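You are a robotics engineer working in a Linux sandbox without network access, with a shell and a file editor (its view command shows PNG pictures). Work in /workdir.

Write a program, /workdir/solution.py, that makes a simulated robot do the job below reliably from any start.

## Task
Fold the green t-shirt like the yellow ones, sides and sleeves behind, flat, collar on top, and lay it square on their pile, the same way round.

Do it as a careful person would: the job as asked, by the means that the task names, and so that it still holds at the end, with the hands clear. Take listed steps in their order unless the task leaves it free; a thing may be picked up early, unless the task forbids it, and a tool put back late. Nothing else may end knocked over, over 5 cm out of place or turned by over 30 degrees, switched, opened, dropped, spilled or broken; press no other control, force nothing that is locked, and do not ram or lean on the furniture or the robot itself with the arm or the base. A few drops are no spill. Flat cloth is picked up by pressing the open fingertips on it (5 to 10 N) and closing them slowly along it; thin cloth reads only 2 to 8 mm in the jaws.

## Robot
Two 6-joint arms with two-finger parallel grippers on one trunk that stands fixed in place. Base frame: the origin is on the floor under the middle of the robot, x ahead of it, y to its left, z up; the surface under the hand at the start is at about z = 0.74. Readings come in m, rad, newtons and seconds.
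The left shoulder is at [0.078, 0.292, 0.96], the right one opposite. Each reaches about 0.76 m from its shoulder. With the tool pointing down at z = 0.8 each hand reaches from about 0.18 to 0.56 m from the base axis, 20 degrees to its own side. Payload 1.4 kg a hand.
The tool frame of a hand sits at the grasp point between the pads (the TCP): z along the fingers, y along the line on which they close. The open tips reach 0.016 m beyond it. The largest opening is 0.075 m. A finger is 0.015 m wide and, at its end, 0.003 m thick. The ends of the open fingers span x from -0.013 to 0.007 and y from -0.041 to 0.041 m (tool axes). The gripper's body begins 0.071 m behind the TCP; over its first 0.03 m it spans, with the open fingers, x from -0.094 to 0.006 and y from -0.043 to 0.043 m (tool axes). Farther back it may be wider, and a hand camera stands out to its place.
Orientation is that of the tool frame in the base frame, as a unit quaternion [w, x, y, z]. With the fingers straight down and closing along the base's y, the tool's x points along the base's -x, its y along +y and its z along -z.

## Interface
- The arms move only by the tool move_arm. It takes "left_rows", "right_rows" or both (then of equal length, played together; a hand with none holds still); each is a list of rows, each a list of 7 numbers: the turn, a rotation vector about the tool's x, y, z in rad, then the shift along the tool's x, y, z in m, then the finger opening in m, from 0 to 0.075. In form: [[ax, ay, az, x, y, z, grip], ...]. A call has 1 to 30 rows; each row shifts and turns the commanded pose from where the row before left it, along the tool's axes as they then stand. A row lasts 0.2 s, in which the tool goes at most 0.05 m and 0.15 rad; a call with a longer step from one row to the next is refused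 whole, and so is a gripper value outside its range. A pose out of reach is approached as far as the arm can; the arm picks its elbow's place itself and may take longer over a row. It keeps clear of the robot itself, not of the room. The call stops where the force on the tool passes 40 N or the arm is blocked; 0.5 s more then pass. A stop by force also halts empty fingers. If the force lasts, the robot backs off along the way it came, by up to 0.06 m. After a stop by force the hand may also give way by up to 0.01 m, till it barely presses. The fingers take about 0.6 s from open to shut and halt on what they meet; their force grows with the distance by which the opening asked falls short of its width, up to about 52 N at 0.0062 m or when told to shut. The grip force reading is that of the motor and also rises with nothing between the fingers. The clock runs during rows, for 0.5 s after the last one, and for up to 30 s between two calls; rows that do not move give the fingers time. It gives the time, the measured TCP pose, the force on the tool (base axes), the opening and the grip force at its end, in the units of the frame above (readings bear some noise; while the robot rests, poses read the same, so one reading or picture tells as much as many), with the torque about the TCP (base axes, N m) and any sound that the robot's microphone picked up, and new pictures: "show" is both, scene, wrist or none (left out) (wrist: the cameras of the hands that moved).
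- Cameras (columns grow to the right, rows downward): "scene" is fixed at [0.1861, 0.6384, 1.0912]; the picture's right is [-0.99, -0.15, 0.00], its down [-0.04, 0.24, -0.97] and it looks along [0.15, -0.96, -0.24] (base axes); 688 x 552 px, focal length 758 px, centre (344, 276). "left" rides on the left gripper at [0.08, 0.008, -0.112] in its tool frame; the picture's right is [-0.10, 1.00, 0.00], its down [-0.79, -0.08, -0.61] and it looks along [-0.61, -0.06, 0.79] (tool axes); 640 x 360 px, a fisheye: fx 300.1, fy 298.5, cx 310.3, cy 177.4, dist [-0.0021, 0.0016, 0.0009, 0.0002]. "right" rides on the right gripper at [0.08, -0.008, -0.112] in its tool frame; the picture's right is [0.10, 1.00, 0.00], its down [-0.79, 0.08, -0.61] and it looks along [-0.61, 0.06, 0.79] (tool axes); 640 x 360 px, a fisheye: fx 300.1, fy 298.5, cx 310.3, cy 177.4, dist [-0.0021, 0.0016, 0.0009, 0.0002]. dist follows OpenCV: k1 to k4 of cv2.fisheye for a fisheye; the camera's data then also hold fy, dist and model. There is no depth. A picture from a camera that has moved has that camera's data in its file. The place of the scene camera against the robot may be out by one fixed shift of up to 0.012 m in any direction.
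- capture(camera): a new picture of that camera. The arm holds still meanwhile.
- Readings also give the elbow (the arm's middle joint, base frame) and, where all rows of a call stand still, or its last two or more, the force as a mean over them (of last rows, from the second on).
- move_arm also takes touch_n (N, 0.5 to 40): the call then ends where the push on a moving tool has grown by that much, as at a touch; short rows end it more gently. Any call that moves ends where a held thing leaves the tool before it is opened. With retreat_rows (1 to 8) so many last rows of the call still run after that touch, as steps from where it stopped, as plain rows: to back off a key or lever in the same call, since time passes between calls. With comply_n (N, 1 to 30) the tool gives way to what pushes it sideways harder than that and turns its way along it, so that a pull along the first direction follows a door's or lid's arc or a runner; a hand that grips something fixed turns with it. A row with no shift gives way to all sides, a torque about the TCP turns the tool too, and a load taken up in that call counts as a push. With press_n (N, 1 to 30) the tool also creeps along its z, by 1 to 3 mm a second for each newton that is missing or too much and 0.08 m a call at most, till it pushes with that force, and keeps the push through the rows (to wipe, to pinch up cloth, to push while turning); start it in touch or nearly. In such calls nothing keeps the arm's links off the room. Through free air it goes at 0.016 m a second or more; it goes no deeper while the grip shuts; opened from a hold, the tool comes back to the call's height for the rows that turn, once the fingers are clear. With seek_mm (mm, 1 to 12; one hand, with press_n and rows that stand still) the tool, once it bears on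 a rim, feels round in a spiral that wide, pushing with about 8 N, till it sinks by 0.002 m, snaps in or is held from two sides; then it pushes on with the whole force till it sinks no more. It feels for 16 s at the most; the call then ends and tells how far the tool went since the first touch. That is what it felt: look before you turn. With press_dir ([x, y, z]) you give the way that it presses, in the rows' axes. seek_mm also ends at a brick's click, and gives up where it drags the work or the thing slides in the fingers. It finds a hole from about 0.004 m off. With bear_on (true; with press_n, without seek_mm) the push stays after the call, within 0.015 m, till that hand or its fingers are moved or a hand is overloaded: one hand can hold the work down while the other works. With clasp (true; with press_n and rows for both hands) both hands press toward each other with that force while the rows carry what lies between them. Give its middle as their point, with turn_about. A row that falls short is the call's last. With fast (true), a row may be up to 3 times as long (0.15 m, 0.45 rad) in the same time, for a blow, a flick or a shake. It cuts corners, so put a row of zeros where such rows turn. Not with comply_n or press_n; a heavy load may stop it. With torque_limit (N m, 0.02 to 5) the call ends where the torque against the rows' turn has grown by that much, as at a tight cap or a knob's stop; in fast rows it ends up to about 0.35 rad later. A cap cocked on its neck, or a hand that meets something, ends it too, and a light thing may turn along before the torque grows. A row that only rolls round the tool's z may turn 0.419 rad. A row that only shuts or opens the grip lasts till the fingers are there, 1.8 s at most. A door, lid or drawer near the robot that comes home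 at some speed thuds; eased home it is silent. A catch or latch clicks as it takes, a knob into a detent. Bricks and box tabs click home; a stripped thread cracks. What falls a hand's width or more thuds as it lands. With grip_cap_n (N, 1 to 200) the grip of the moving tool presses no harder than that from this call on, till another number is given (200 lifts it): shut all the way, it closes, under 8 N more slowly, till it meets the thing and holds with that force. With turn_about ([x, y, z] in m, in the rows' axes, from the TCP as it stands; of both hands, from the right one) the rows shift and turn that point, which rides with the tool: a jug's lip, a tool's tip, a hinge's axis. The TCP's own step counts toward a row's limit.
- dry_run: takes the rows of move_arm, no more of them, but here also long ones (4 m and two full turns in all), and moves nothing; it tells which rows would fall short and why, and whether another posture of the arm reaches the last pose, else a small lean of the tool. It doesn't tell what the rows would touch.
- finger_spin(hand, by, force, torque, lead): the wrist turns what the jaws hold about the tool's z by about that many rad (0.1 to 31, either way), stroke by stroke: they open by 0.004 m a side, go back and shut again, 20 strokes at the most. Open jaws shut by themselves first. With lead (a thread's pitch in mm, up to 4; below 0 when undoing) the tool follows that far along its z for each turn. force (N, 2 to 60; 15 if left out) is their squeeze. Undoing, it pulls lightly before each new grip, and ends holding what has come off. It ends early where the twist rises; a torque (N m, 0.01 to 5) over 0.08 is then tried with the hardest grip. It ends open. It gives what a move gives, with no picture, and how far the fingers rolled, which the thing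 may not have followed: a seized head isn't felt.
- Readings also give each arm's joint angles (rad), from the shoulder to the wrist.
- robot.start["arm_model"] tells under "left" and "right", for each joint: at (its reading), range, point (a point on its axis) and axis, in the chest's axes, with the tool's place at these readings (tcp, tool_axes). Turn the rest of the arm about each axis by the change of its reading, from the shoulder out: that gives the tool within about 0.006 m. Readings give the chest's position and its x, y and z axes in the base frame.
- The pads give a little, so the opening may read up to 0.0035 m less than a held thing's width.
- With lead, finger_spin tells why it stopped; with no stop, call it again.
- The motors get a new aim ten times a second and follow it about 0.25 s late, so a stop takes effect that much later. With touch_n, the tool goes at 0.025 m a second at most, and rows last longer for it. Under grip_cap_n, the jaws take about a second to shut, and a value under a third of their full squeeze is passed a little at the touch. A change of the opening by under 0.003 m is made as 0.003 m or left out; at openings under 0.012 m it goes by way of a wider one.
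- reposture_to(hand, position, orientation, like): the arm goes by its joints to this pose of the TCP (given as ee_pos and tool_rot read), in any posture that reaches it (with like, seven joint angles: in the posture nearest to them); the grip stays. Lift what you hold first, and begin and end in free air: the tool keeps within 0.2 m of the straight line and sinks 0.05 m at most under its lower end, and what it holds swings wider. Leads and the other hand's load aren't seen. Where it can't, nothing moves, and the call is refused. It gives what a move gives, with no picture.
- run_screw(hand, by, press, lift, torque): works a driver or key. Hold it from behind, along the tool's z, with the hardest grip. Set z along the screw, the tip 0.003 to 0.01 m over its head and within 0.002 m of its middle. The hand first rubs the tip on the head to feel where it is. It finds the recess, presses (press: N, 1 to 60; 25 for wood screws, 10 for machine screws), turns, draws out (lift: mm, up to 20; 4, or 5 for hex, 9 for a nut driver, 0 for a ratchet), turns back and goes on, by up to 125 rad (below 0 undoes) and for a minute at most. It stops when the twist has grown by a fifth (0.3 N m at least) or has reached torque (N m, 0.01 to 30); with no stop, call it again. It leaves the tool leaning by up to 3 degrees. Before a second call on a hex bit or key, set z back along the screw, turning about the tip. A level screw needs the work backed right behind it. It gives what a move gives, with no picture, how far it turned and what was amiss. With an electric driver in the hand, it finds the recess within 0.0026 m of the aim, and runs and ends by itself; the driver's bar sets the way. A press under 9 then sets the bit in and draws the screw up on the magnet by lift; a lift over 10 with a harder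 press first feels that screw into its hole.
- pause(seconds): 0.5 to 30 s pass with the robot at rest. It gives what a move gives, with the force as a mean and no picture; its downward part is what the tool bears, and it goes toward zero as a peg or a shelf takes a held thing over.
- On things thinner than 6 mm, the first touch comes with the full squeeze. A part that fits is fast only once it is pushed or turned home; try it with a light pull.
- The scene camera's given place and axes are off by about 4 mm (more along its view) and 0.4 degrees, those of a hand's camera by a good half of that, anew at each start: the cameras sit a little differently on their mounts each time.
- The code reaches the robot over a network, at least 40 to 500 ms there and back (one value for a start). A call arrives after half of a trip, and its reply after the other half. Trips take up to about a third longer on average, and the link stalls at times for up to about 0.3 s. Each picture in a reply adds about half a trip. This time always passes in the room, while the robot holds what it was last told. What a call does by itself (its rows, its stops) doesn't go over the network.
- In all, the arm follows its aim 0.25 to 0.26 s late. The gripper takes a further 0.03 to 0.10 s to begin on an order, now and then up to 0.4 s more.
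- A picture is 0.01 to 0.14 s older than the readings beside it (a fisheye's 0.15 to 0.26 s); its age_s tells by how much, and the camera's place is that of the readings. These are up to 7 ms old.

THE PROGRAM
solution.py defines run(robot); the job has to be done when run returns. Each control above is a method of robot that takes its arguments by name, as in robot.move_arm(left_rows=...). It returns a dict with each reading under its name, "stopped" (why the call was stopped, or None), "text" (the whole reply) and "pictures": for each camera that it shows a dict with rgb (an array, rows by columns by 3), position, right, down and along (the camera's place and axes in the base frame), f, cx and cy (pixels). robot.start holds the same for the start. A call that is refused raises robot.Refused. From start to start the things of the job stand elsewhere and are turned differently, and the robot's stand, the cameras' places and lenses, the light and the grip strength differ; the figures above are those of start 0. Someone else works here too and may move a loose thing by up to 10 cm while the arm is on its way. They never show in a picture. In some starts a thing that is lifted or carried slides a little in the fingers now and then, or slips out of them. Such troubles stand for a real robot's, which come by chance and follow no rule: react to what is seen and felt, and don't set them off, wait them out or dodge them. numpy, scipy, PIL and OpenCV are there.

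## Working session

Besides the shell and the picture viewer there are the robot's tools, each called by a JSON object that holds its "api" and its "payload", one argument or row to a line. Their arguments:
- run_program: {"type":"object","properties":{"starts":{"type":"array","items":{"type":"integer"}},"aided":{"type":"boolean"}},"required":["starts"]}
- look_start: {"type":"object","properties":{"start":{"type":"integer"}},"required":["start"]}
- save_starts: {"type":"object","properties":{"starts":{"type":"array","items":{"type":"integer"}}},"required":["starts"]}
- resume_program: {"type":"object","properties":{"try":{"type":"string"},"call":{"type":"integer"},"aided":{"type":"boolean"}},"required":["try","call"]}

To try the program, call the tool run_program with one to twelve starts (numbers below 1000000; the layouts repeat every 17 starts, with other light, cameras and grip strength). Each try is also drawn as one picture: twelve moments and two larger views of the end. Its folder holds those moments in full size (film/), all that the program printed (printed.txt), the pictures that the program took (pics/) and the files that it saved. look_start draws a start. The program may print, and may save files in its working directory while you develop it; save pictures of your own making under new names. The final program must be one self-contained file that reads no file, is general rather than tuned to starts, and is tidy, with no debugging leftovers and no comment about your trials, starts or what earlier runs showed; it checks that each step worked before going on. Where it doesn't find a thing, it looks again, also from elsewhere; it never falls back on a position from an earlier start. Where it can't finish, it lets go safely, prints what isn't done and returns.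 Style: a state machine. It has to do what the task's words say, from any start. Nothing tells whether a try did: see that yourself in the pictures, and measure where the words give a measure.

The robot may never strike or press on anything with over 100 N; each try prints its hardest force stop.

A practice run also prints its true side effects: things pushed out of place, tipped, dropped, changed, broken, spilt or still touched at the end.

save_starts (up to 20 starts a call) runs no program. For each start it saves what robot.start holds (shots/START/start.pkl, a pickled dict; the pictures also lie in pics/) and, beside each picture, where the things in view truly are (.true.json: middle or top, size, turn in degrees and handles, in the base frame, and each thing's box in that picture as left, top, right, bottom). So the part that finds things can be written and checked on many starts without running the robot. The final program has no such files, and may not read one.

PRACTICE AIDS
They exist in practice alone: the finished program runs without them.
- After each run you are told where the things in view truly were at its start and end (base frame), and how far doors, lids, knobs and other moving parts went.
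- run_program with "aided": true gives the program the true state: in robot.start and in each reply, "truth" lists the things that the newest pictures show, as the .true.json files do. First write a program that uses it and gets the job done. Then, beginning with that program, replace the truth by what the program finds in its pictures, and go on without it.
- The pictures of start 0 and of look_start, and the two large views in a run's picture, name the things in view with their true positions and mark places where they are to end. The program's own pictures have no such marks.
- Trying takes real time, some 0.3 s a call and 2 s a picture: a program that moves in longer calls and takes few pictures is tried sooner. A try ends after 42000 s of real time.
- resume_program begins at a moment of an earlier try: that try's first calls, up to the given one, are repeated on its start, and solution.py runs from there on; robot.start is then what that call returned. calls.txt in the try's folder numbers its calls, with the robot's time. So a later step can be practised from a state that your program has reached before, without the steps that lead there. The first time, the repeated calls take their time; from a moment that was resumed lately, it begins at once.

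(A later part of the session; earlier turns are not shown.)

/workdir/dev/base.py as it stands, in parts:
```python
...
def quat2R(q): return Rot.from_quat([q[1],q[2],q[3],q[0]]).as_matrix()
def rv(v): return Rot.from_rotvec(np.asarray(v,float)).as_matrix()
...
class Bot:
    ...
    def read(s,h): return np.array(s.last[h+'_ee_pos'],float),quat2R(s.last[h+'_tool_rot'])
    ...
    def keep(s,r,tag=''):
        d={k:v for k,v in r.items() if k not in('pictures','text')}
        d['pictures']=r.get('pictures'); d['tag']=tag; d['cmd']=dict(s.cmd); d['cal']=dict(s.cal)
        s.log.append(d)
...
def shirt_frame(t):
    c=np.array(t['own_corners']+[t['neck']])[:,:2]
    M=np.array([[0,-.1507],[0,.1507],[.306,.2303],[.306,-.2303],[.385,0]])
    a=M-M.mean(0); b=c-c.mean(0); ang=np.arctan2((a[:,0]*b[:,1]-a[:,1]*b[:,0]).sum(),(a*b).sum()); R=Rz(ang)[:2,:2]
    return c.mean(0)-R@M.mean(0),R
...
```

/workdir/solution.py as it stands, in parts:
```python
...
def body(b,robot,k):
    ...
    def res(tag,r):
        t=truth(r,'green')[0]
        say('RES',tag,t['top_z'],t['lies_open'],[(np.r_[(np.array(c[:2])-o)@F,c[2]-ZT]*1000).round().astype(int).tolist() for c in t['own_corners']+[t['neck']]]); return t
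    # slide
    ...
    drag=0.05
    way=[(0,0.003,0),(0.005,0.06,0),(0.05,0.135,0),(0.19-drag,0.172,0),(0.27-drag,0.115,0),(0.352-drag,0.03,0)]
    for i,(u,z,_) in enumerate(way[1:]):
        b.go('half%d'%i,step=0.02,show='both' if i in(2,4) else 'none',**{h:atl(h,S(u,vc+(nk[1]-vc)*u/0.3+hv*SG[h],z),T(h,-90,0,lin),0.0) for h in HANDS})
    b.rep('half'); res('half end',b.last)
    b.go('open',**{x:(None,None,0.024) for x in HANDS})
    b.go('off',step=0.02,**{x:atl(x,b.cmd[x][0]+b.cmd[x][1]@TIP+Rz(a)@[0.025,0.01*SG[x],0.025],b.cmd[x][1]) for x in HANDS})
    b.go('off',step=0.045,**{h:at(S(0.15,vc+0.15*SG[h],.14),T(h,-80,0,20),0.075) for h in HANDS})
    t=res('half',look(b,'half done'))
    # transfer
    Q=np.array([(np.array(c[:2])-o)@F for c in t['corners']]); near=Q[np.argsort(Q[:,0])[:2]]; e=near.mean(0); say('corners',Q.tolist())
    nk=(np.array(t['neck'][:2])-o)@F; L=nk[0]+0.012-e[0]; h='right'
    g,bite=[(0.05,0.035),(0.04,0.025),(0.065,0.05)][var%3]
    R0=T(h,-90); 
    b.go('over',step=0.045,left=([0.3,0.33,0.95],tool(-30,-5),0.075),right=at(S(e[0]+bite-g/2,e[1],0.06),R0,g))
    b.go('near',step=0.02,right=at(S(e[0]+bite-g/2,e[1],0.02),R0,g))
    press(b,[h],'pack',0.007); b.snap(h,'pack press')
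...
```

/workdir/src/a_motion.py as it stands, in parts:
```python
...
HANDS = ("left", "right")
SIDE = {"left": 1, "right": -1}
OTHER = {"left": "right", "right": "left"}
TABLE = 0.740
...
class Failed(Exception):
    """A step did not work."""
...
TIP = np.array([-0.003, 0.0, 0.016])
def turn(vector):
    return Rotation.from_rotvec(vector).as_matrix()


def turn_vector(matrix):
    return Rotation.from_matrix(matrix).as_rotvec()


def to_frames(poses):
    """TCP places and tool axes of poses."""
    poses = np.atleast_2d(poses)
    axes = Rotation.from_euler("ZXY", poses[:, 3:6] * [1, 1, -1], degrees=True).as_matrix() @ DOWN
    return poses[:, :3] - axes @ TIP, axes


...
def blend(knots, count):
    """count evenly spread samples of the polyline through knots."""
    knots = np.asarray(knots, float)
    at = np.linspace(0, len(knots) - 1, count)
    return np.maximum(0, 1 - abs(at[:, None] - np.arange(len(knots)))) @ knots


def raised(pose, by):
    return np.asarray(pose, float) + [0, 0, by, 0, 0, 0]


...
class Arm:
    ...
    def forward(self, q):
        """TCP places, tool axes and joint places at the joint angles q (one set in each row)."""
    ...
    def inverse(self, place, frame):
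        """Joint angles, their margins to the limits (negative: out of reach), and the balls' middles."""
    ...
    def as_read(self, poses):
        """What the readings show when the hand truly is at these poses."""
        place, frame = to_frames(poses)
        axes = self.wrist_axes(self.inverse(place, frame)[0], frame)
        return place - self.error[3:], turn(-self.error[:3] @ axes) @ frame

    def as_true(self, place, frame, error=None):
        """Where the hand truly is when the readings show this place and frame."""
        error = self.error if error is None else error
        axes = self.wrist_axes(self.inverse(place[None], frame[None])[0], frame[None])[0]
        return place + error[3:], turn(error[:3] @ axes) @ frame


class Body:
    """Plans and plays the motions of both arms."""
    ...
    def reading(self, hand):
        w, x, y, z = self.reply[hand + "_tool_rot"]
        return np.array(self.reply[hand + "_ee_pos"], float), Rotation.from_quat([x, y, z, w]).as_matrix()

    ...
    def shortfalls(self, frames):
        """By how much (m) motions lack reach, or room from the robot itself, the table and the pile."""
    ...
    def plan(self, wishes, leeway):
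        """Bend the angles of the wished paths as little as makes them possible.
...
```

View /workdir/dev/v.png

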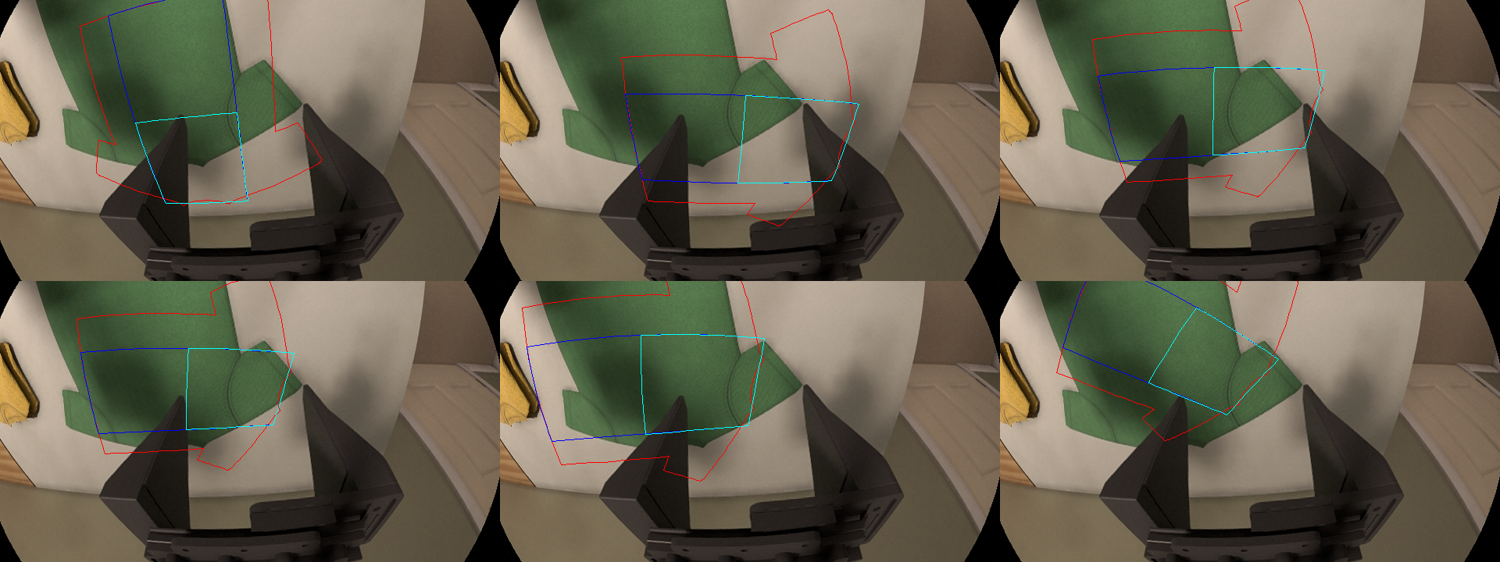

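```bash
cd /workdir/src; cat >> a_motion.py <<'E'

    def best_plan(self, choices, leeway):
        """The cheapest plan among several wishes; a cheap one is taken at once."""
        best, least = None, np.inf
        for wishes in choices:
            paths, cost = self.plan(wishes, leeway)
            if cost < least:
                best, least = paths, cost
            if least < 5:
                break
        if best is None:
            raise Failed("the arms cannot make the move")
        return best

    # Moving

    def call(self, rows, **options):
        """Play rows. Returns whether they all ran."""
        self.reply = self.robot.move_arm(**{hand + "_rows": rows[hand] for hand in rows}, **options)
        whole = not self.reply["stopped"] and not any("out of reach" in key for key in self.reply)
        for hand in rows:
            arm, (place, frame) = self.arms[hand], self.reading(hand)
            if not whole:
                arm.place, arm.frame = place, frame
            elif "press_n" in options:
                arm.place = arm.place + frame[:, 2] * ((place - arm.place) @ frame[:, 2] + 0.004)
        return whole

    def play(self, frames, grip=None, step=0.03, **options):
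        """Move through frames, given as the readings would show them, in rows no longer than step."""
        most_turn = 0.28 if options.get("fast") else 0.13
        ways, effort = {}, 0
        for hand, (places, axes) in frames.items():
            arm = self.arms[hand]
            places, axes = np.vstack([arm.place, places]), np.concatenate([arm.frame[None], axes])
            turns = turn_vector(axes[:-1].transpose(0, 2, 1) @ axes[1:])
            ways[hand] = places, axes, turns
            effort = np.maximum(effort, np.maximum(np.linalg.norm(np.diff(places, axis=0), axis=1) / step,
                                                   np.linalg.norm(turns, axis=1) / most_turn))
        total = np.r_[0, np.cumsum(effort + 1e-6)]
        at = np.interp(np.linspace(0, total[-1], int(total[-1]) + 2)[1:], total, np.arange(len(total)))
        for part in np.array_split(at, (len(at) + 29) // 30):
            rows = {hand: [] for hand in ways}
            for hand, (places, axes, turns) in ways.items():
                arm = self.arms[hand]
                arm.grip = arm.grip if grip is None else grip
                for t in part:
                    i = min(int(t), len(turns) - 1)
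                    place, frame = places[i] + (t - i) * (places[i + 1] - places[i]), axes[i] @ turn((t - i) * turns[i])
                    rows[hand].append(np.r_[turn_vector(arm.frame.T @ frame), (place - arm.place) @ arm.frame,
                                            arm.grip].tolist())
                    arm.place, arm.frame = place, frame
            if not self.call(rows, **options):
                return False
        return True

    def follow(self, paths, **options):
        return self.play({hand: self.arms[hand].as_read(path) for hand, path in paths.items()}, **options)

    def travel(self, goals, grip=None):
        """Go through free air to the goal poses, on ways that keep clear of everything."""
        hands, count = list(goals), 19
        ends, floors = [], []
        for hand in hands:
            arm = self.arms[hand]
            ends.append([arm.inverse(arm.place[None], arm.frame[None])[0][0], arm.inverse(*arm.as_read(goals[hand]))[0][0]])
            first, last = arm.place + arm.frame @ TIP, goals[hand][:3]
            ramp = np.linspace(0, 0.8, count) * np.linalg.norm((last - first)[:2])
            floors.append(np.minimum(np.minimum(first[2] + ramp, last[2] + ramp[::-1]) - 0.008, TABLE + 0.085))
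        straight = np.array([blend(pair, 4) for pair in ends])

        def frames(x):
            knots = straight + np.pad(x.reshape(len(hands), 2, 6), [(0, 0), (1, 1), (0, 0)])
            return {hand: self.arms[hand].forward(blend(knot, count))[:2] for hand, knot in zip(hands, knots)}

        def lacks(x):
            way = frames(x)
            low = [floor - (places + axes @ TIP)[:, 2] for floor, (places, axes) in zip(floors, way.values())]
            return np.r_[self.shortfalls(way), np.maximum(0, np.ravel(low))]

        x = np.zeros(12 * len(hands))
        if lacks(x).max() > 0.004:
            x = least_squares(lambda x: np.r_[x / 0.2, lacks(x) / 0.002], x, max_nfev=20, ftol=1e-2, x_scale=0.2).x
        if lacks(x).max() > 0.025 or not self.play(frames(x), grip, step=0.06, fast=True):
            return False
        for hand in hands:
            arm, (place, frame) = self.arms[hand], self.reading(hand)
            arm.place = (arm.place + place) / 2
            arm.frame = arm.frame @ turn(turn_vector(arm.frame.T @ frame) / 2)
        return True

    def still(self, hands, grips, **options):
        """Rows that only work the fingers."""
        for hand in hands:
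            self.arms[hand].grip = grips[-1]
        return self.call({hand: [[0.0] * 6 + [float(grip)] for grip in grips] for hand in hands}, **options)
E
cat > ../dev/harness.py <<'E'

# ---------------------------------------------------------------- development harness
import os as _os, pickle as _pickle, time as _time
np.set_printoptions(precision=3, suppress=True, linewidth=200)
_out = None
TAG = ['']
def say(*a):
    global _out
    if _out is None: _out = open('say.txt', 'w')
    print(*a, file=_out, flush=True)
def tag(t): TAG[0] = t
def start_no(): return int(_os.getcwd().split('start')[-1].split('_')[0])
def truth(r, name):
    t = r.get('truth')
    if isinstance(t, dict): t = t.get('things')
    return [x for x in (t or []) if name in x['name']]
class Spy:
    def __init__(s, robot):
        s.r = robot; s.start = robot.start; s.Refused = robot.Refused; s.log = []; s.t0 = _time.time(); s.body = None; s.last = robot.start
        s.keep(robot.start, 'start')
    def keep(s, r, t=None):
        d = {k: v for k, v in r.items() if k != 'text'}; d['tag'] = t or TAG[0]; d.setdefault('pictures', None)
        if s.body: d['error'] = {h: a.error.copy() for h, a in s.body.arms.items()}
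        s.log.append(d)
    def move_arm(s, **kw):
        r = s.r.move_arm(**kw); s.last = r; s.keep(r)
        n = len(kw.get('left_rows') or kw['right_rows'])
        msg = f"{len(s.log)-1} {TAG[0]} n={n} t={r['time']:.1f} rt={_time.time()-s.t0:.0f}"
        if s.body:
            old = s.body.reply; s.body.reply = r
            for h in HANDS:
                if kw.get(h + '_rows'):
                    p = s.body.pose(h); dp = (s.body.reading(h)[0] - s.body.arms[h].place) * 1000
                    msg += f" | {h[0]} {(p*[1000,1000,1000,1,1,1]).round().astype(int).tolist()} d{dp.round().astype(int).tolist()} F{np.round(r[h+'_wrist_force']).astype(int).tolist()} w={r[h+'_gripper_width']*1000:.1f}/{r[h+'_grasp_force']:.0f}".replace(', ', ',')
            s.body.reply = old
        say(msg)
        short = [k[:20] + ': ' + str(r[k]) for k in r if 'out of reach' in k]
        if r['stopped'] or short: say('  STOP', TAG[0], r['stopped'], short)
        return r
    def capture(s, camera):
        r = s.r.capture(camera=camera); d = dict(s.last); d.update(r); s.keep(d); return r
    def __getattr__(s, k): return getattr(s.r, k)
    def save(s): _pickle.dump(s.log, open('log.pkl', 'wb'))
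E
cat > b_camera.py <<'E'


# ------------------------------------------------------------------ pictures

# Half the outline of the spread shirt: (along the shirt from its hem, across from its middle).
HALF_SHIRT = np.array([[0, .1505], [.2305, .150], [.217, .188], [.298, .2365], [.306, .2305], [.3485, .1523],
                       [.3854, .064], [.396, .05], [.3845, .027]])
SHIRT = np.vstack([HALF_SHIRT * [1, -1], [[.382, 0]], HALF_SHIRT[::-1]])
CLOTH = TABLE + 0.002


class Spot:
    """A place and heading (degrees) on the table, with axes u ahead and v to the left."""

    def __init__(self, x, y, heading):
        self.origin, self.heading = np.array([x, y], float), float(heading)
        self.axes = turn([0, 0, np.radians(heading)])[:2, :2]

    def world(self, points):
        return self.origin + np.asarray(points) @ self.axes.T

    def local(self, points):
        return (np.asarray(points)[..., :2] - self.origin) @ self.axes

    def moved(self, u, v, heading=0):
        return Spot(*self.world([u, v]), self.heading + heading)

    def pose(self, u, v, height, heading=0, tilt=0, lean=0):
        return np.r_[self.world([u, v]), TABLE + height, self.heading + heading, tilt, lean]


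class Pile(Spot):
    """The pile of folded shirts, with u toward the collar."""

    length, width, height = 0.199, 0.18, 0.041

    def distance(self, points):
        beyond = np.concatenate([abs(self.local(points)) - [self.length / 2, self.width / 2],
                                 points[..., 2:] - TABLE - self.height], -1)
        return np.linalg.norm(np.maximum(beyond, 0), axis=-1) + np.minimum(beyond.max(-1), 0)


def outside(points, polygon):
    """Signed distances of points from an anticlockwise polygon."""
    sides = np.roll(polygon, -1, 0) - polygon
    offsets = points[:, None] - polygon
    offsets = offsets - np.clip((offsets * sides).sum(-1) / (sides ** 2).sum(-1), 0, 1)[..., None] * sides
    nearest = (offsets ** 2).sum(-1).argmin(1)
    offsets, sides = offsets[np.arange(len(points)), nearest], sides[nearest]
    return np.linalg.norm(offsets, axis=1) * np.sign(offsets[:, 0] * sides[:, 1] - offsets[:, 1] * sides[:, 0])


def blobs(score, low, high):
    """The patches where score is over low and on average over high."""
    mask = cv2.morphologyEx((score > low).astype(np.uint8), cv2.MORPH_OPEN, np.ones((3, 3), np.uint8))
    _, labels = cv2.connectedComponents(mask)
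    sizes = np.bincount(labels.ravel())
    return ((sizes > 150) & (np.bincount(labels.ravel(), score.ravel()) > high * sizes))[labels] & (labels > 0)


def rim(mask, image, contrast):
    """Pixels on the rim of mask, where it is at least contrast times as bright outside as inside."""
    contours, _ = cv2.findContours(mask.astype(np.uint8), cv2.RETR_EXTERNAL, cv2.CHAIN_APPROX_NONE)
    pixels = np.vstack([np.zeros((0, 2), int)] + [contour[::3, 0] for contour in contours])
    pixels = pixels[((pixels > 5) & (pixels < np.array(mask.shape[::-1]) - 6)).all(1)]
    if not len(pixels):
        return pixels.astype(float)
    slope = np.stack(np.gradient(cv2.GaussianBlur(mask.astype(np.float32), (0, 0), 2))[::-1], -1)
    outward = -slope[pixels[:, 1], pixels[:, 0]]
    outward /= np.linalg.norm(outward, axis=1, keepdims=True) + 1e-9
    steps = np.arange(-4, 4.01, 0.25)
    line = (pixels[:, None] + outward[:, None] * steps[:, None]).astype(np.float32)
    profile = cv2.remap(image, line[..., 0], line[..., 1], cv2.INTER_LINEAR)
    darker = (profile < (profile[:, :1] + profile[:, -1:]) / 2).sum(1)
    exact = pixels + outward * (steps[0] + 0.25 * darker - 0.125)[:, None]
    return exact[profile[:, -1] > contrast * profile[:, 0] + 5]


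class View:
    """A picture of a hand's camera."""

    def __init__(self, body, hand, picture):
        self.hand, self.arm, self.picture = hand, body.arms[hand], picture
        self.place, self.frame = body.reading(hand)
        axes = Rotation.from_matrix(np.array([picture["right"], picture["down"], picture["along"]]).T).as_matrix()
        self.mount = (picture["position"] - self.place) @ self.frame, self.frame.T @ axes
        self.focus = np.array([picture["f"], picture.get("fy", picture["f"])])
        self.centre = np.array([picture["cx"], picture["cy"]])
        red, green, blue = cv2.split(cv2.GaussianBlur(picture["rgb"].astype(np.float32), (0, 0), 0.9))
        self.green = blobs(np.minimum(green - red, green - blue) / (green + 8), 0.11, 0.15)
        self.green_rim = self.rays(rim(self.green, red, 1.7))

    def bend(self, angle):
        return np.polyval([*self.picture["dist"][::-1], 1], angle ** 2)

    def rays(self, pixels):
        flat = (pixels - self.centre) / self.focus
        radius = np.linalg.norm(flat, axis=1) + 1e-9
        angle = radius / self.bend(radius / self.bend(radius))
        return np.c_[flat * (np.sin(angle) / radius)[:, None], np.cos(angle)]

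    def camera(self, error=None):
        place, frame = self.arm.as_true(self.place, self.frame, error)
        return place + frame @ self.mount[0], frame @ self.mount[1]

    def ground(self, rays, z, error=None):
        """Where rays meet the level z."""
        place, axes = self.camera(error)
        rays = rays @ axes.T
        return place + rays * ((z - place[2]) / np.minimum(rays[:, 2], -0.02))[:, None]

    def pixels(self, points):
        place, axes = self.camera()
        seen = (points - place) @ axes
        radius = np.linalg.norm(seen[..., :2], axis=-1) + 1e-9
        angle = np.arctan2(radius, seen[..., 2])
        return self.centre + self.focus * seen[..., :2] * (angle * self.bend(angle) / radius)[..., None]
E
cat > ../dev/e6.py <<'E'

def shirt_truth(t):
    c=np.array(t['own_corners']+[t['neck']])[:,:2]
    M=np.array([[0,-.1507],[0,.1507],[.306,.2303],[.306,-.2303],[.385,0]])
    a=M-M.mean(0); b=c-c.mean(0); ang=np.arctan2((a[:,0]*b[:,1]-a[:,1]*b[:,0]).sum(),(a*b).sum())
    return Spot(*c.mean(0),np.degrees(ang)).moved(*-M.mean(0))
def aided_cal(b,views,S):
    for h in HANDS:
        V=[v for v in views if v.hand==h]
        def res(x): return np.concatenate([outside(S.local(v.ground(v.green_rim,CLOTH,x)),SHIRT)/0.004 for v in V]+[x/np.r_[[0.05]*3,[0.005]*3]])
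        x=least_squares(res,np.zeros(6),loss='soft_l1',x_scale=np.r_[[0.05]*3,[0.005]*3]).x; b.arms[h].error=x
        say('cal',h,np.degrees(x[:3]),x[3:]*1000,[round(float(np.median(abs(outside(S.local(v.ground(v.green_rim,CLOTH,x)),SHIRT)))*1000),1) for v in V if len(v.green_rim)])
def mirror(p,h): s=SIDE[h]; return np.array(p,float)*[1,s,1,s,s,1]
LOOK={h:mirror([.43,.15,.97,-78,10,0],h) for h in HANDS}
def arc(a,c,height,n=13,e=1.4):
    t=np.linspace(0,1,n); s=0.5*t+0.25*(1-np.cos(np.pi*t)); P=a+np.outer(s,c-a); P[:,2]+=height*(1-abs(2*s-1)**e)**(1/e); return P
def back(p,d): return np.r_[p[:3]-d*to_frames(p)[1][0,:,2],p[3:]]
PINCH=[[15,1.5,20],[25,20,25],[20,15,25]]
class X:
    def __init__(s,robot):
        s.r=robot; s.b=robot.body=Body(robot); s.pile=None; s.var=start_no()//17%12; s.see(robot.start)
    def see(s,r):
        t=truth(r,'green'); y=truth(r,'yellow')
        if t: s.t=t[0]
        y=[p for p in y if p['centre'][2]>0.76]
        if y: s.pile=s.b.pile=Pile(*y[0]['centre'][:2],y[0]['yaw']+90)
    def snap(s,cams=HANDS):
        V=[]
        for c in cams:
            r=s.r.capture(camera=c); s.see(r)
            if c!='scene': V.append(View(s.b,c,r['pictures'][c]))
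        return V
    def go(s,goals,grip=None):
        for _ in range(3):
            if s.b.travel(goals,grip): return
            say('  TRAVEL failed',TAG[0])
    def look(s,t,goals=LOOK):
        tag(t); s.go(goals,0.075); return s.snap(('left','right','scene'))
    def pts(s,S,key='own_corners'): 
        P=np.array(s.t[key]+[s.t['neck']]); return np.c_[S.local(P),P[:,2]-TABLE]
    def res(s,S,key='own_corners'): say('RES',TAG[0],s.t['top_z'],s.t['lies_open'],str((s.pts(S,key)*1000).round().astype(int).tolist()).replace(' ',''))
    def press(s,t,P,grip,force=7,high=0.022):
        b=s.b; tag(t+' over'); s.go({h:back(p[0],high+0.012) for h,p in P.items()},grip)
        tag(t+' near'); b.follow({h:back(p[0],high-0.008) for h,p in P.items()},step=0.012)
        tag(t+' press'); b.still(P,[grip]*6,press_n=force,show='wrist')
    def shut(s,t,P):
        b=s.b; g=b.arms[list(P)[0]].grip; tag(t+' shut'); m=s.var%3
        if m==0: b.still(P,[0.0],show='wrist')
        else:
            G=[g*.6,0,0,0,0,0] if m==1 else [0,0,0,0,0,0]
            b.call({h:[[0,0,0,0.0002*(-1)**i,0,0,float(x)] for i,x in enumerate(G)] for h in P},show='wrist')
            for h in P: b.arms[h].grip=0.0
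    def away(s,t,P,d,grip,step=0.02,n=3):
        b=s.b; tag(t+' open'); b.still(P,[grip]); tag(t+' off')
        W={h:blend([p[-1],p[-1]+np.r_[d[h] if isinstance(d,dict) else d,0,0,0],p[-1]+np.r_[d[h] if isinstance(d,dict) else d,0,0,0]+[0,0,.03,0,0,0]],n) for h,p in P.items()}
        b.follow(b.plan(W,[[.1,.1,.1],[15,15,15]])[0],step=step)
    def survey(s):
        b=s.b; V=[View(b,h,s.r.start['pictures'][h]) for h in HANDS]; S=shirt_truth(s.t)
        V+=s.look('survey',{'left':np.array([.42,.06,1.0,-20,0,12]),'right':np.array([.43,-.36,1.0,10,0,3])}); V+=s.look('look'); aided_cal(b,V,S); return S
    def slide(s,S):
        b=s.b; G=Spot(min(S.origin[0],.24),np.clip(S.origin[1],0,.03),np.clip(S.heading,-3,3))
        if S.origin[0]<.265 and -.025<S.origin[1]<.05 and abs(S.heading)<7.5: return S
        P=b.best_plan([{h:blend([S.pose(.05,.115*SIDE[h],0,-45*SIDE[h]),G.pose(.05,.115*SIDE[h],0,-45*SIDE[h])],7) for h in HANDS}],[[25,1,20]]*2)
        s.press('slide',P,0.045); tag('slide'); dz={h:b.pose(h)[2]-TABLE-0.004 for h in HANDS}
        b.follow({h:raised(P[h],dz[h]) for h in P},step=0.012,press_n=7,show='wrist'); tag('slide up')
        b.follow({h:back(P[h][-1],.04) for h in P}); s.look('slid'); s.res(G); return shirt_truth(s.t)
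    def side(s,S,h):
        b=s.b; k=SIDE[h]; g=OTHER[h]; C=s.pts(S); hem=C[0 if k<0 else 1]+[.022,-k*.004,0]; cuff=C[3 if k<0 else 2]+[-.021,-k*.006,0]
        P=b.best_plan([{h:arc(S.pose(cuff[0],cuff[1],0,30*k,0,5),S.pose(cuff[0]+.005,cuff[1]-k*.240,.018,-20*k,-20*k,10),.10),
                        g:arc(S.pose(hem[0],hem[1],0,160*f*k),S.pose(hem[0],hem[1]-k*.092,.014,160*f*k,-30*k*(1-2*f)),.035)} for f in (0,1)],PINCH)
        s.press(h,P,0.026); s.shut(h,P); tag(h+' fold'); b.follow({x:p[1:] for x,p in P.items()},step=0.025,show='wrist')
        s.away(h,P,np.r_[S.axes@[0,-k*.03],.018],0.02); s.look(h+' done'); s.res(S)
    def half(s,S):
        b=s.b; C=s.pts(S); nk=C[4]; vc=(C[0,1]+C[1,1])/4+nk[1]/2; u0=nk[0]-.385; hv=.058
        W={}
        for h in HANDS:
            k=SIDE[h]; way=[(.004,0,0),(.02,.06,0),(.08,.13,0),(.19,.165,0),(.29,.115,5),(.365,.032,10)]
            W[h]=blend([S.pose(u0+u,vc+(nk[1]-vc)*u/.36+k*hv,z,-90*k,t*k,27) for u,z,t in way],16)
        P=b.best_plan([W],PINCH); s.press('half',P,0.032,high=0.03); s.shut('half',P); tag('half fold'); b.follow({x:p[1:] for x,p in P.items()},step=0.028,show='both')
        s.away('half',P,{h:np.r_[S.axes@[.025,.01*SIDE[h]],.02] for h in HANDS},0.024); s.look('half done'); s.res(S); s.res(S,'corners')
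    def pack(s,heading):
        """frame at the middle of the pack, half length, half width"""
        V=s.snap(); P=np.vstack([v.ground(v.green_rim,TABLE+0.008) for v in V]); best=None
        for a in np.arange(-30,30.1,1):
            T=Spot(0,0,heading+a); L=T.local(P); lo,hi=np.percentile(L,[4,96],axis=0); c=np.minimum(abs(L-lo),abs(L-hi)).min(1).mean()
            if best is None or c<best[0]: best=c,T.moved(*(lo+hi)/2),(hi-lo)/2
        say('PACK',TAG[0],best[1].origin,round(best[1].heading,1),best[2]*2,round(best[0],4)); return best[1],*best[2]
    def staged(s,t,P,cuts,step=0.02):
        for i,(a,c) in enumerate(zip(cuts,cuts[1:])):
            tag(f'{t}{i}'); s.b.follow({h:p[a+1:c+1] for h,p in P.items()},step=step,show='both'); s.snap(('left',))
    def watch(s,pose):
        tag('watch'); s.go({'right':np.array([.36,-.25,.93,40,0,5]),'left':np.array(pose)})
    def x5(s,K,hl,hw,grip,inside,tilt):
        b=s.b; Q=s.pile; L=2*hl-inside; H=Q.height; s.watch([.45,.24,.86,-90,0,28])
        way=[K.pose(-hl+inside,0,0,90,0,12),K.pose(-hl+.015,0,.08,90,-tilt*.7,12),K.pose(-hl+.06,0,.17,90,-tilt*.6,12),K.pose(-hl+.07,-.03,L+.04,80,-10,12)]
        e=Q.pose(.13,0,H+L+.0,-90,15,12); way+=[(way[-1]+e)/2,e,Q.pose(.11,0,H+L-.035,-90,18,12),Q.pose(.02,0,H+L-.07,-90,25,12),Q.pose(-.045,0,H+.07,-90,30,12),Q.pose(-.098+inside,0,H+.018,-90,35,12)]
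        P=b.best_plan([{'right':blend(way,28)}],[[8,1.5,20],[20,20,20],[15,20,20],[3,15,20]])
        s.press('pack',P,grip,high=0.036); s.shut('pack',P); s.staged('carry',P,[0,3,9,15,21,27])
        s.away('pack',P,np.r_[Q.axes@[-.025,0],.022],0.035)
    def twist(s,K,G,t='twist',heading=0):
        b=s.b; P=b.best_plan([{'right':blend([K.pose(0,0,0,heading,0,10),G.pose(0,0,0,heading,0,10)],9)}],[[30,1,20]])
        s.press(t,P,0.075,high=0.04); tag(t); dz=b.pose('right')[2]-TABLE-0.004
        b.follow({h:raised(P[h],dz) for h in P},step=0.014,press_n=7,show='both'); s.snap(('left',)); tag(t+' up'); b.follow({h:back(P[h][-1],.05) for h in P})
        say('GOAL',G.origin,G.heading); s.look(t+' done'); s.res(G,'corners'); return s.pack(G.heading)
    def x4(s,K,hl,hw,grip,inside,mode):
        b=s.b; Q=s.pile; W=2*hw-inside; H=Q.height; s.watch([.45,.24,.86,-90,0,28]); u=0.0
        if mode=='hang':
            way=[K.pose(u,hw-inside,0,0,0,15),K.pose(u,hw-.03,.09,0,-5,15),K.pose(u,0,W+.04,0,0,15),Q.pose(u,.13,H+W,0,0,15),Q.pose(u,.10,H+W-.035,0,5,15),Q.pose(u,.02,H+W-.07,0,10,15),Q.pose(u,-.04,H+.065,0,15,15),Q.pose(u,-.09+inside,H+.018,0,20,15)]
        else:
            z={'high':.15,'low':.10}[mode]
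            way=[K.pose(u,hw-inside,0,0,0,15),K.pose(u,hw-.04,z*.6,0,-5,15),K.pose(u,-.03,z,0,0,15),K.pose(u,-.13,z,0,0,15),Q.pose(u,.08,z-.01,0,5,15),Q.pose(u,.02,(z+.09)/2,0,10,15),Q.pose(u,-.04,H+.05,0,15,15),Q.pose(u,-.09+inside,H+.018,0,20,15)]
        P=b.best_plan([{'right':blend(way,22)}],[[8,1.5,20],[10,20,20],[10,20,20],[3,15,20]])
        s.press('pack',P,grip,high=0.036); s.shut('pack',P); s.staged('carry',P,[0,3,6,9,15,21])
        s.away('pack',P,np.r_[Q.axes@[0,-.025],.022],0.035)
    def end(s):
        Q=s.pile; P=s.b.best_plan([{'right':np.array([Q.pose(.04,0,.23,0,0,0)]*2)}],[[20,10,10]])
        s.look('end',{'right':P['right'][0],'left':np.array([.42,.02,.88,-90,0,35])}); s.res(Q,'corners'); s.res(Q)
    def body(s):
        S=s.slide(s.survey()); s.side(S,'right'); s.side(S,'left'); s.half(S); K,hl,hw=s.pack(S.heading); v=s.var
        if v<5: s.x5(K,hl,hw,*[(.03,.003,30),(.038,.006,30),(.038,.006,0),(.046,.010,40),(.03,.003,0)][v])
        else:
            s.watch([.45,.24,.86,-90,0,28]); a=s.pile.heading*.5; G=Spot(*s.pile.origin,s.pile.heading*.75).moved(0,.30,-s.pile.heading*.25); G.origin[0]=np.clip(G.origin[0],.32,.45)
            K,hl,hw=s.twist(K,G,heading=45); s.x4(K,hl,hw,*[(.038,.006,'hang'),(.05,.012,'hang'),(.038,.006,'high'),(.05,.012,'high'),(.038,.006,'low'),(.05,.012,'low'),(.032,.004,'high')][v-5])
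        s.end()
def run(robot):
    spy=Spy(robot)
    try: X(spy).body()
    except Failed as e: say('FAILED',TAG[0],e)
    finally: spy.save()
E
cat > ../dev/fake.py <<'E'
"""Kinematics-only stand-in for the robot, to catch errors before a real try."""
import sys,os,pickle,json,time,numpy as np
sys.path.insert(0,'/workdir')
from base import quat2R,rv,Rot,HANDS
class Fake:
    class Refused(Exception): pass
    def __init__(s,k):
        s.start=pickle.load(open(f'/workdir/shots/{k%17}/start.pkl','rb'))
        s.start['truth']=sum([json.load(open(f'/workdir/shots/{k%17}/pics/000_{c}.true.json'))['things'] for c in('right','left','scene')],[]); s.cur=dict(s.start)
    def move_arm(s,**kw):
        c=dict(s.cur)
        for h in HANDS:
            rows=kw.get(h+'_rows')
            if not rows: continue
            assert len(rows)<=30; json.dumps(rows)
            p=np.array(c[h+'_ee_pos']); R=quat2R(c[h+'_tool_rot'])
            for r in rows:
                assert np.linalg.norm(r[:3])<=0.15*(3 if kw.get('fast') else 1) and np.linalg.norm(r[3:6])<=0.05*(3 if kw.get('fast') else 1) and 0<=r[6]<=0.075,r
                p=p+R@r[3:6]; R=R@rv(r[:3])
            if 'press_n' in kw: p=p+R[:,2]*(0.742-(p+R[:,2]*0.016)[2])/R[2,2]
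            q=Rot.from_matrix(R).as_quat(); c[h+'_ee_pos']=list(p); c[h+'_tool_rot']=[q[3],*q[:3]]; c[h+'_gripper_width']=max(r[6],0.004); n=len(rows)
        c['time']+=0.2*n+0.8; s.cur=c; return c
    def capture(s,camera): return {'pictures':{camera:s.cur['pictures'][camera]},'truth':s.cur['truth'],'stopped':None}
    def pause(s,seconds): return s.cur
if __name__=='__main__':
    import solution as S
    # ideal cloth
    def slide(s,A,f=S.X.slide):
        f(s,A); G=S.Spot(min(A.origin[0],.24),np.clip(A.origin[1],0,.03),np.clip(A.heading,-3,3))
        if A.origin[0]<.265 and -.025<A.origin[1]<.05 and abs(A.heading)<7.5: G=A
        s.K=G.moved(.29,0); return G
    def twist(s,K,G,f=S.X.twist,**kw): s.K=G; return f(s,K,G,**kw)
    S.X.slide=slide; S.X.twist=twist; S.X.pack=lambda s,a:(s.K,.1,.09); S.aided_cal=lambda *a:None
    S.X.pts=lambda s,A,key='':np.array([[0,-.1507,0],[0,.1507,0],[.306,.2303,0],[.306,-.2303,0],[.385,0,0]])
    def bp(s,c,l,f=S.Body.plan):
        r=f(s,c,l); S.say('  PLAN',S.TAG[0],round(r[1],1)); return r
    S.Body.plan=bp; S.Spy.save=lambda s:None
    for k in map(int,sys.argv[1:]):
        d=f'/tmp/fake/start{k}'; os.makedirs(d,exist_ok=True); os.chdir(d); S._out=None; t=time.process_time()
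        f=Fake(k); S.run(f); T=open('say.txt').read().split('\n'); print(k,'t=%.0f cpu=%.0f'%(f.cur['time'],time.process_time()-t),[l for l in T if 'FAIL' in l or 'TRAVEL' in l][:3],' '.join(l.split()[-1] for l in T if 'PLAN' in l))
E
cd /workdir; cat src/a_motion.py src/b_camera.py dev/harness.py dev/e6.py > solution.py; cd dev; python -c "
L=[2,6,15,4,0,3,1,16,5,7,9,10]; print([204+17*v+l for v,l in enumerate(L)])"; OMP_NUM_THREADS=1 python fake.py 206 227 253 259 272 292 307 339 345 364 383 401
```

```text
[206, 227, 253, 259, 272, 292, 307, 339, 345, 364, 383, 401]
206 t=73 cpu=7 ['  TRAVEL failed survey', '  TRAVEL failed survey', '  TRAVEL failed survey'] 8.9 4.3 0.1 2.3 0.2 1.2 0.9 0.5 0.4 0.1
227 t=77 cpu=6 ['  TRAVEL failed survey', '  TRAVEL failed survey', '  TRAVEL failed survey'] 1.9 0.3 1.7 2.2 3.1 0.9 3.7 3.0 0.0
253 t=76 cpu=7 ['  TRAVEL failed survey', '  TRAVEL failed survey', '  TRAVEL failed survey'] 2.1 0.6 3.3 0.5 0.9 0.1 0.3 0.0 0.1
259 t=73 cpu=7 ['  TRAVEL failed survey', '  TRAVEL failed survey', '  TRAVEL failed survey'] 3.2 0.2 2.6 0.4 3.8 0.0 0.3 2.5 0.0
272 t=78 cpu=8 ['  TRAVEL failed survey', '  TRAVEL failed survey', '  TRAVEL failed survey'] 2.9 0.4 5.9 39.0 0.2 33.8 0.0 0.1 0.0 0.1
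292 t=95 cpu=9 ['  TRAVEL failed survey', '  TRAVEL failed survey', '  TRAVEL failed survey'] 0.1 4.9 2.8 2.1 0.4 1.1 0.9 0.2 0.2 0.6 3.5
307 t=92 cpu=8 ['  TRAVEL failed survey', '  TRAVEL failed survey', '  TRAVEL failed survey'] 0.3 1.3 4.3 4.8 0.2 0.9 0.8 0.2 0.0 0.0 0.0
339 t=95 cpu=8 ['  TRAVEL failed survey', '  TRAVEL failed survey', '  TRAVEL failed survey'] 0.1 4.9 2.8 3.3 0.3 1.1 0.9 0.2 0.0 0.5 3.8
345 t=97 cpu=9 ['  TRAVEL failed survey', '  TRAVEL failed survey', '  TRAVEL failed survey'] 0.0 1.4 4.8 4.1 0.3 1.1 0.9 0.2 0.1 1.0 0.4
364 t=91 cpu=9 ['  TRAVEL failed survey', '  TRAVEL failed survey', '  TRAVEL failed survey'] 0.5 1.4 4.7 4.1 0.2 1.1 0.9 0.2 0.1 0.0 0.0
383 t=96 cpu=8 ['  TRAVEL failed survey', '  TRAVEL failed survey', '  TRAVEL failed survey'] 0.0 6.2 5.6 0.2 5.8 3.2 0.1 1.2 0.8 0.5 0.0 0.0 0.1
401 t=96 cpu=9 ['  TRAVEL failed survey', '  TRAVEL failed survey', '  TRAVEL failed survey'] 0.0 5.4 3.7 0.3 3.0 0.2 1.2 0.8 0.4 2.5 0.0 0.4
```

```bash
cd /workdir/dev; python - <<'E'
s=open('e6.py').read()
s=s.replace("tag(t); s.go(goals,0.075);","tag(t); P=s.b.plan({h:g[None] for h,g in goals.items()},[[20,10,10]])[0]; s.go({h:p[0] for h,p in P.items()},0.075);")
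s=s.replace("[.42,.06,1.0,-20,0,12]","[.37,.06,.96,-10,0,0]").replace("[.43,-.36,1.0,10,0,3]","[.42,-.40,.96,10,0,0]")
open('e6.py','w').write(s)
E
cd /workdir; cat > build.sh <<'E'
#!/bin/bash
cd /workdir; cat src/a_motion.py src/b_camera.py dev/harness.py dev/$1.py > solution.py
E
chmod +x build.sh; ./build.sh e6; cd dev; OMP_NUM_THREADS=1 python fake.py 206 345; cut -c1-170 /tmp/fake/start206/say.txt | head -12
```

```text
206 t=75 cpu=6 [] 0.2 0.0 8.9 4.3 0.1 0.0 2.3 0.2 0.0 1.2 0.9 0.0 0.5 0.4 0.1 0.0
345 t=99 cpu=7 [] 0.2 0.0 0.0 0.0 1.4 4.8 0.0 4.1 0.3 0.0 1.1 0.9 0.0 0.2 0.0 0.1 1.0 0.4 0.0
  PLAN survey 0.2
1 survey n=5 t=1.8 rt=0 | l [370,60,960,-9,-2,3] d[0,0,0] F[0,0,0] w=75.0/0 | r [420,-400,960,10,-1,2] d[0,0,0] F[0,0,0] w=75.0/0
  PLAN look 0.0
5 look n=5 t=3.6 rt=0 | l [430,150,970,-78,10,0] d[0,0,0] F[0,0,0] w=75.0/0 | r [430,-150,970,78,-10,0] d[0,0,0] F[0,0,0] w=75.0/0
  PLAN look 8.9
  PLAN look 4.3
9 right over n=9 t=6.2 rt=2 | l [278,-152,774,-156,0,1] d[0,0,0] F[0,0,0] w=26.0/0 | r [545,-199,774,-20,0,5] d[0,0,0] F[0,0,0] w=26.0/0
10 right near n=2 t=7.4 rt=2 | l [278,-153,754,-156,0,1] d[0,0,0] F[0,0,0] w=26.0/0 | r [546,-200,754,-20,0,5] d[0,0,0] F[0,0,0] w=26.0/0
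11 right press n=6 t=9.4 rt=2 | l [278,-153,742,-156,0,1] d[0,0,-12] F[0,0,0] w=26.0/0 | r [547,-200,742,-20,0,5] d[1,0,-12] F[0,0,0] w=26.0/0
12 right shut n=1 t=10.4 rt=2 | l [278,-153,742,-156,0,1] d[0,0,4] F[0,0,0] w=4.0/0 | r [547,-200,742,-20,0,5] d[0,0,4] F[0,0,0] w=4.0/0
13 right fold n=13 t=13.8 rt=2 | l [267,-61,758,-157,-10,2] d[0,0,4] F[0,0,0] w=4.0/0 | r [525,39,762,29,28,27] d[0,0,4] F[0,0,0] w=4.0/0
14 right open n=1 t=14.8 rt=2 | l [267,-61,758,-157,-10,2] d[0,0,4] F[0,0,0] w=20.0/0 | r [525,39,762,29,28,27] d[0,0,4] F[0,0,0] w=20.0/0
```

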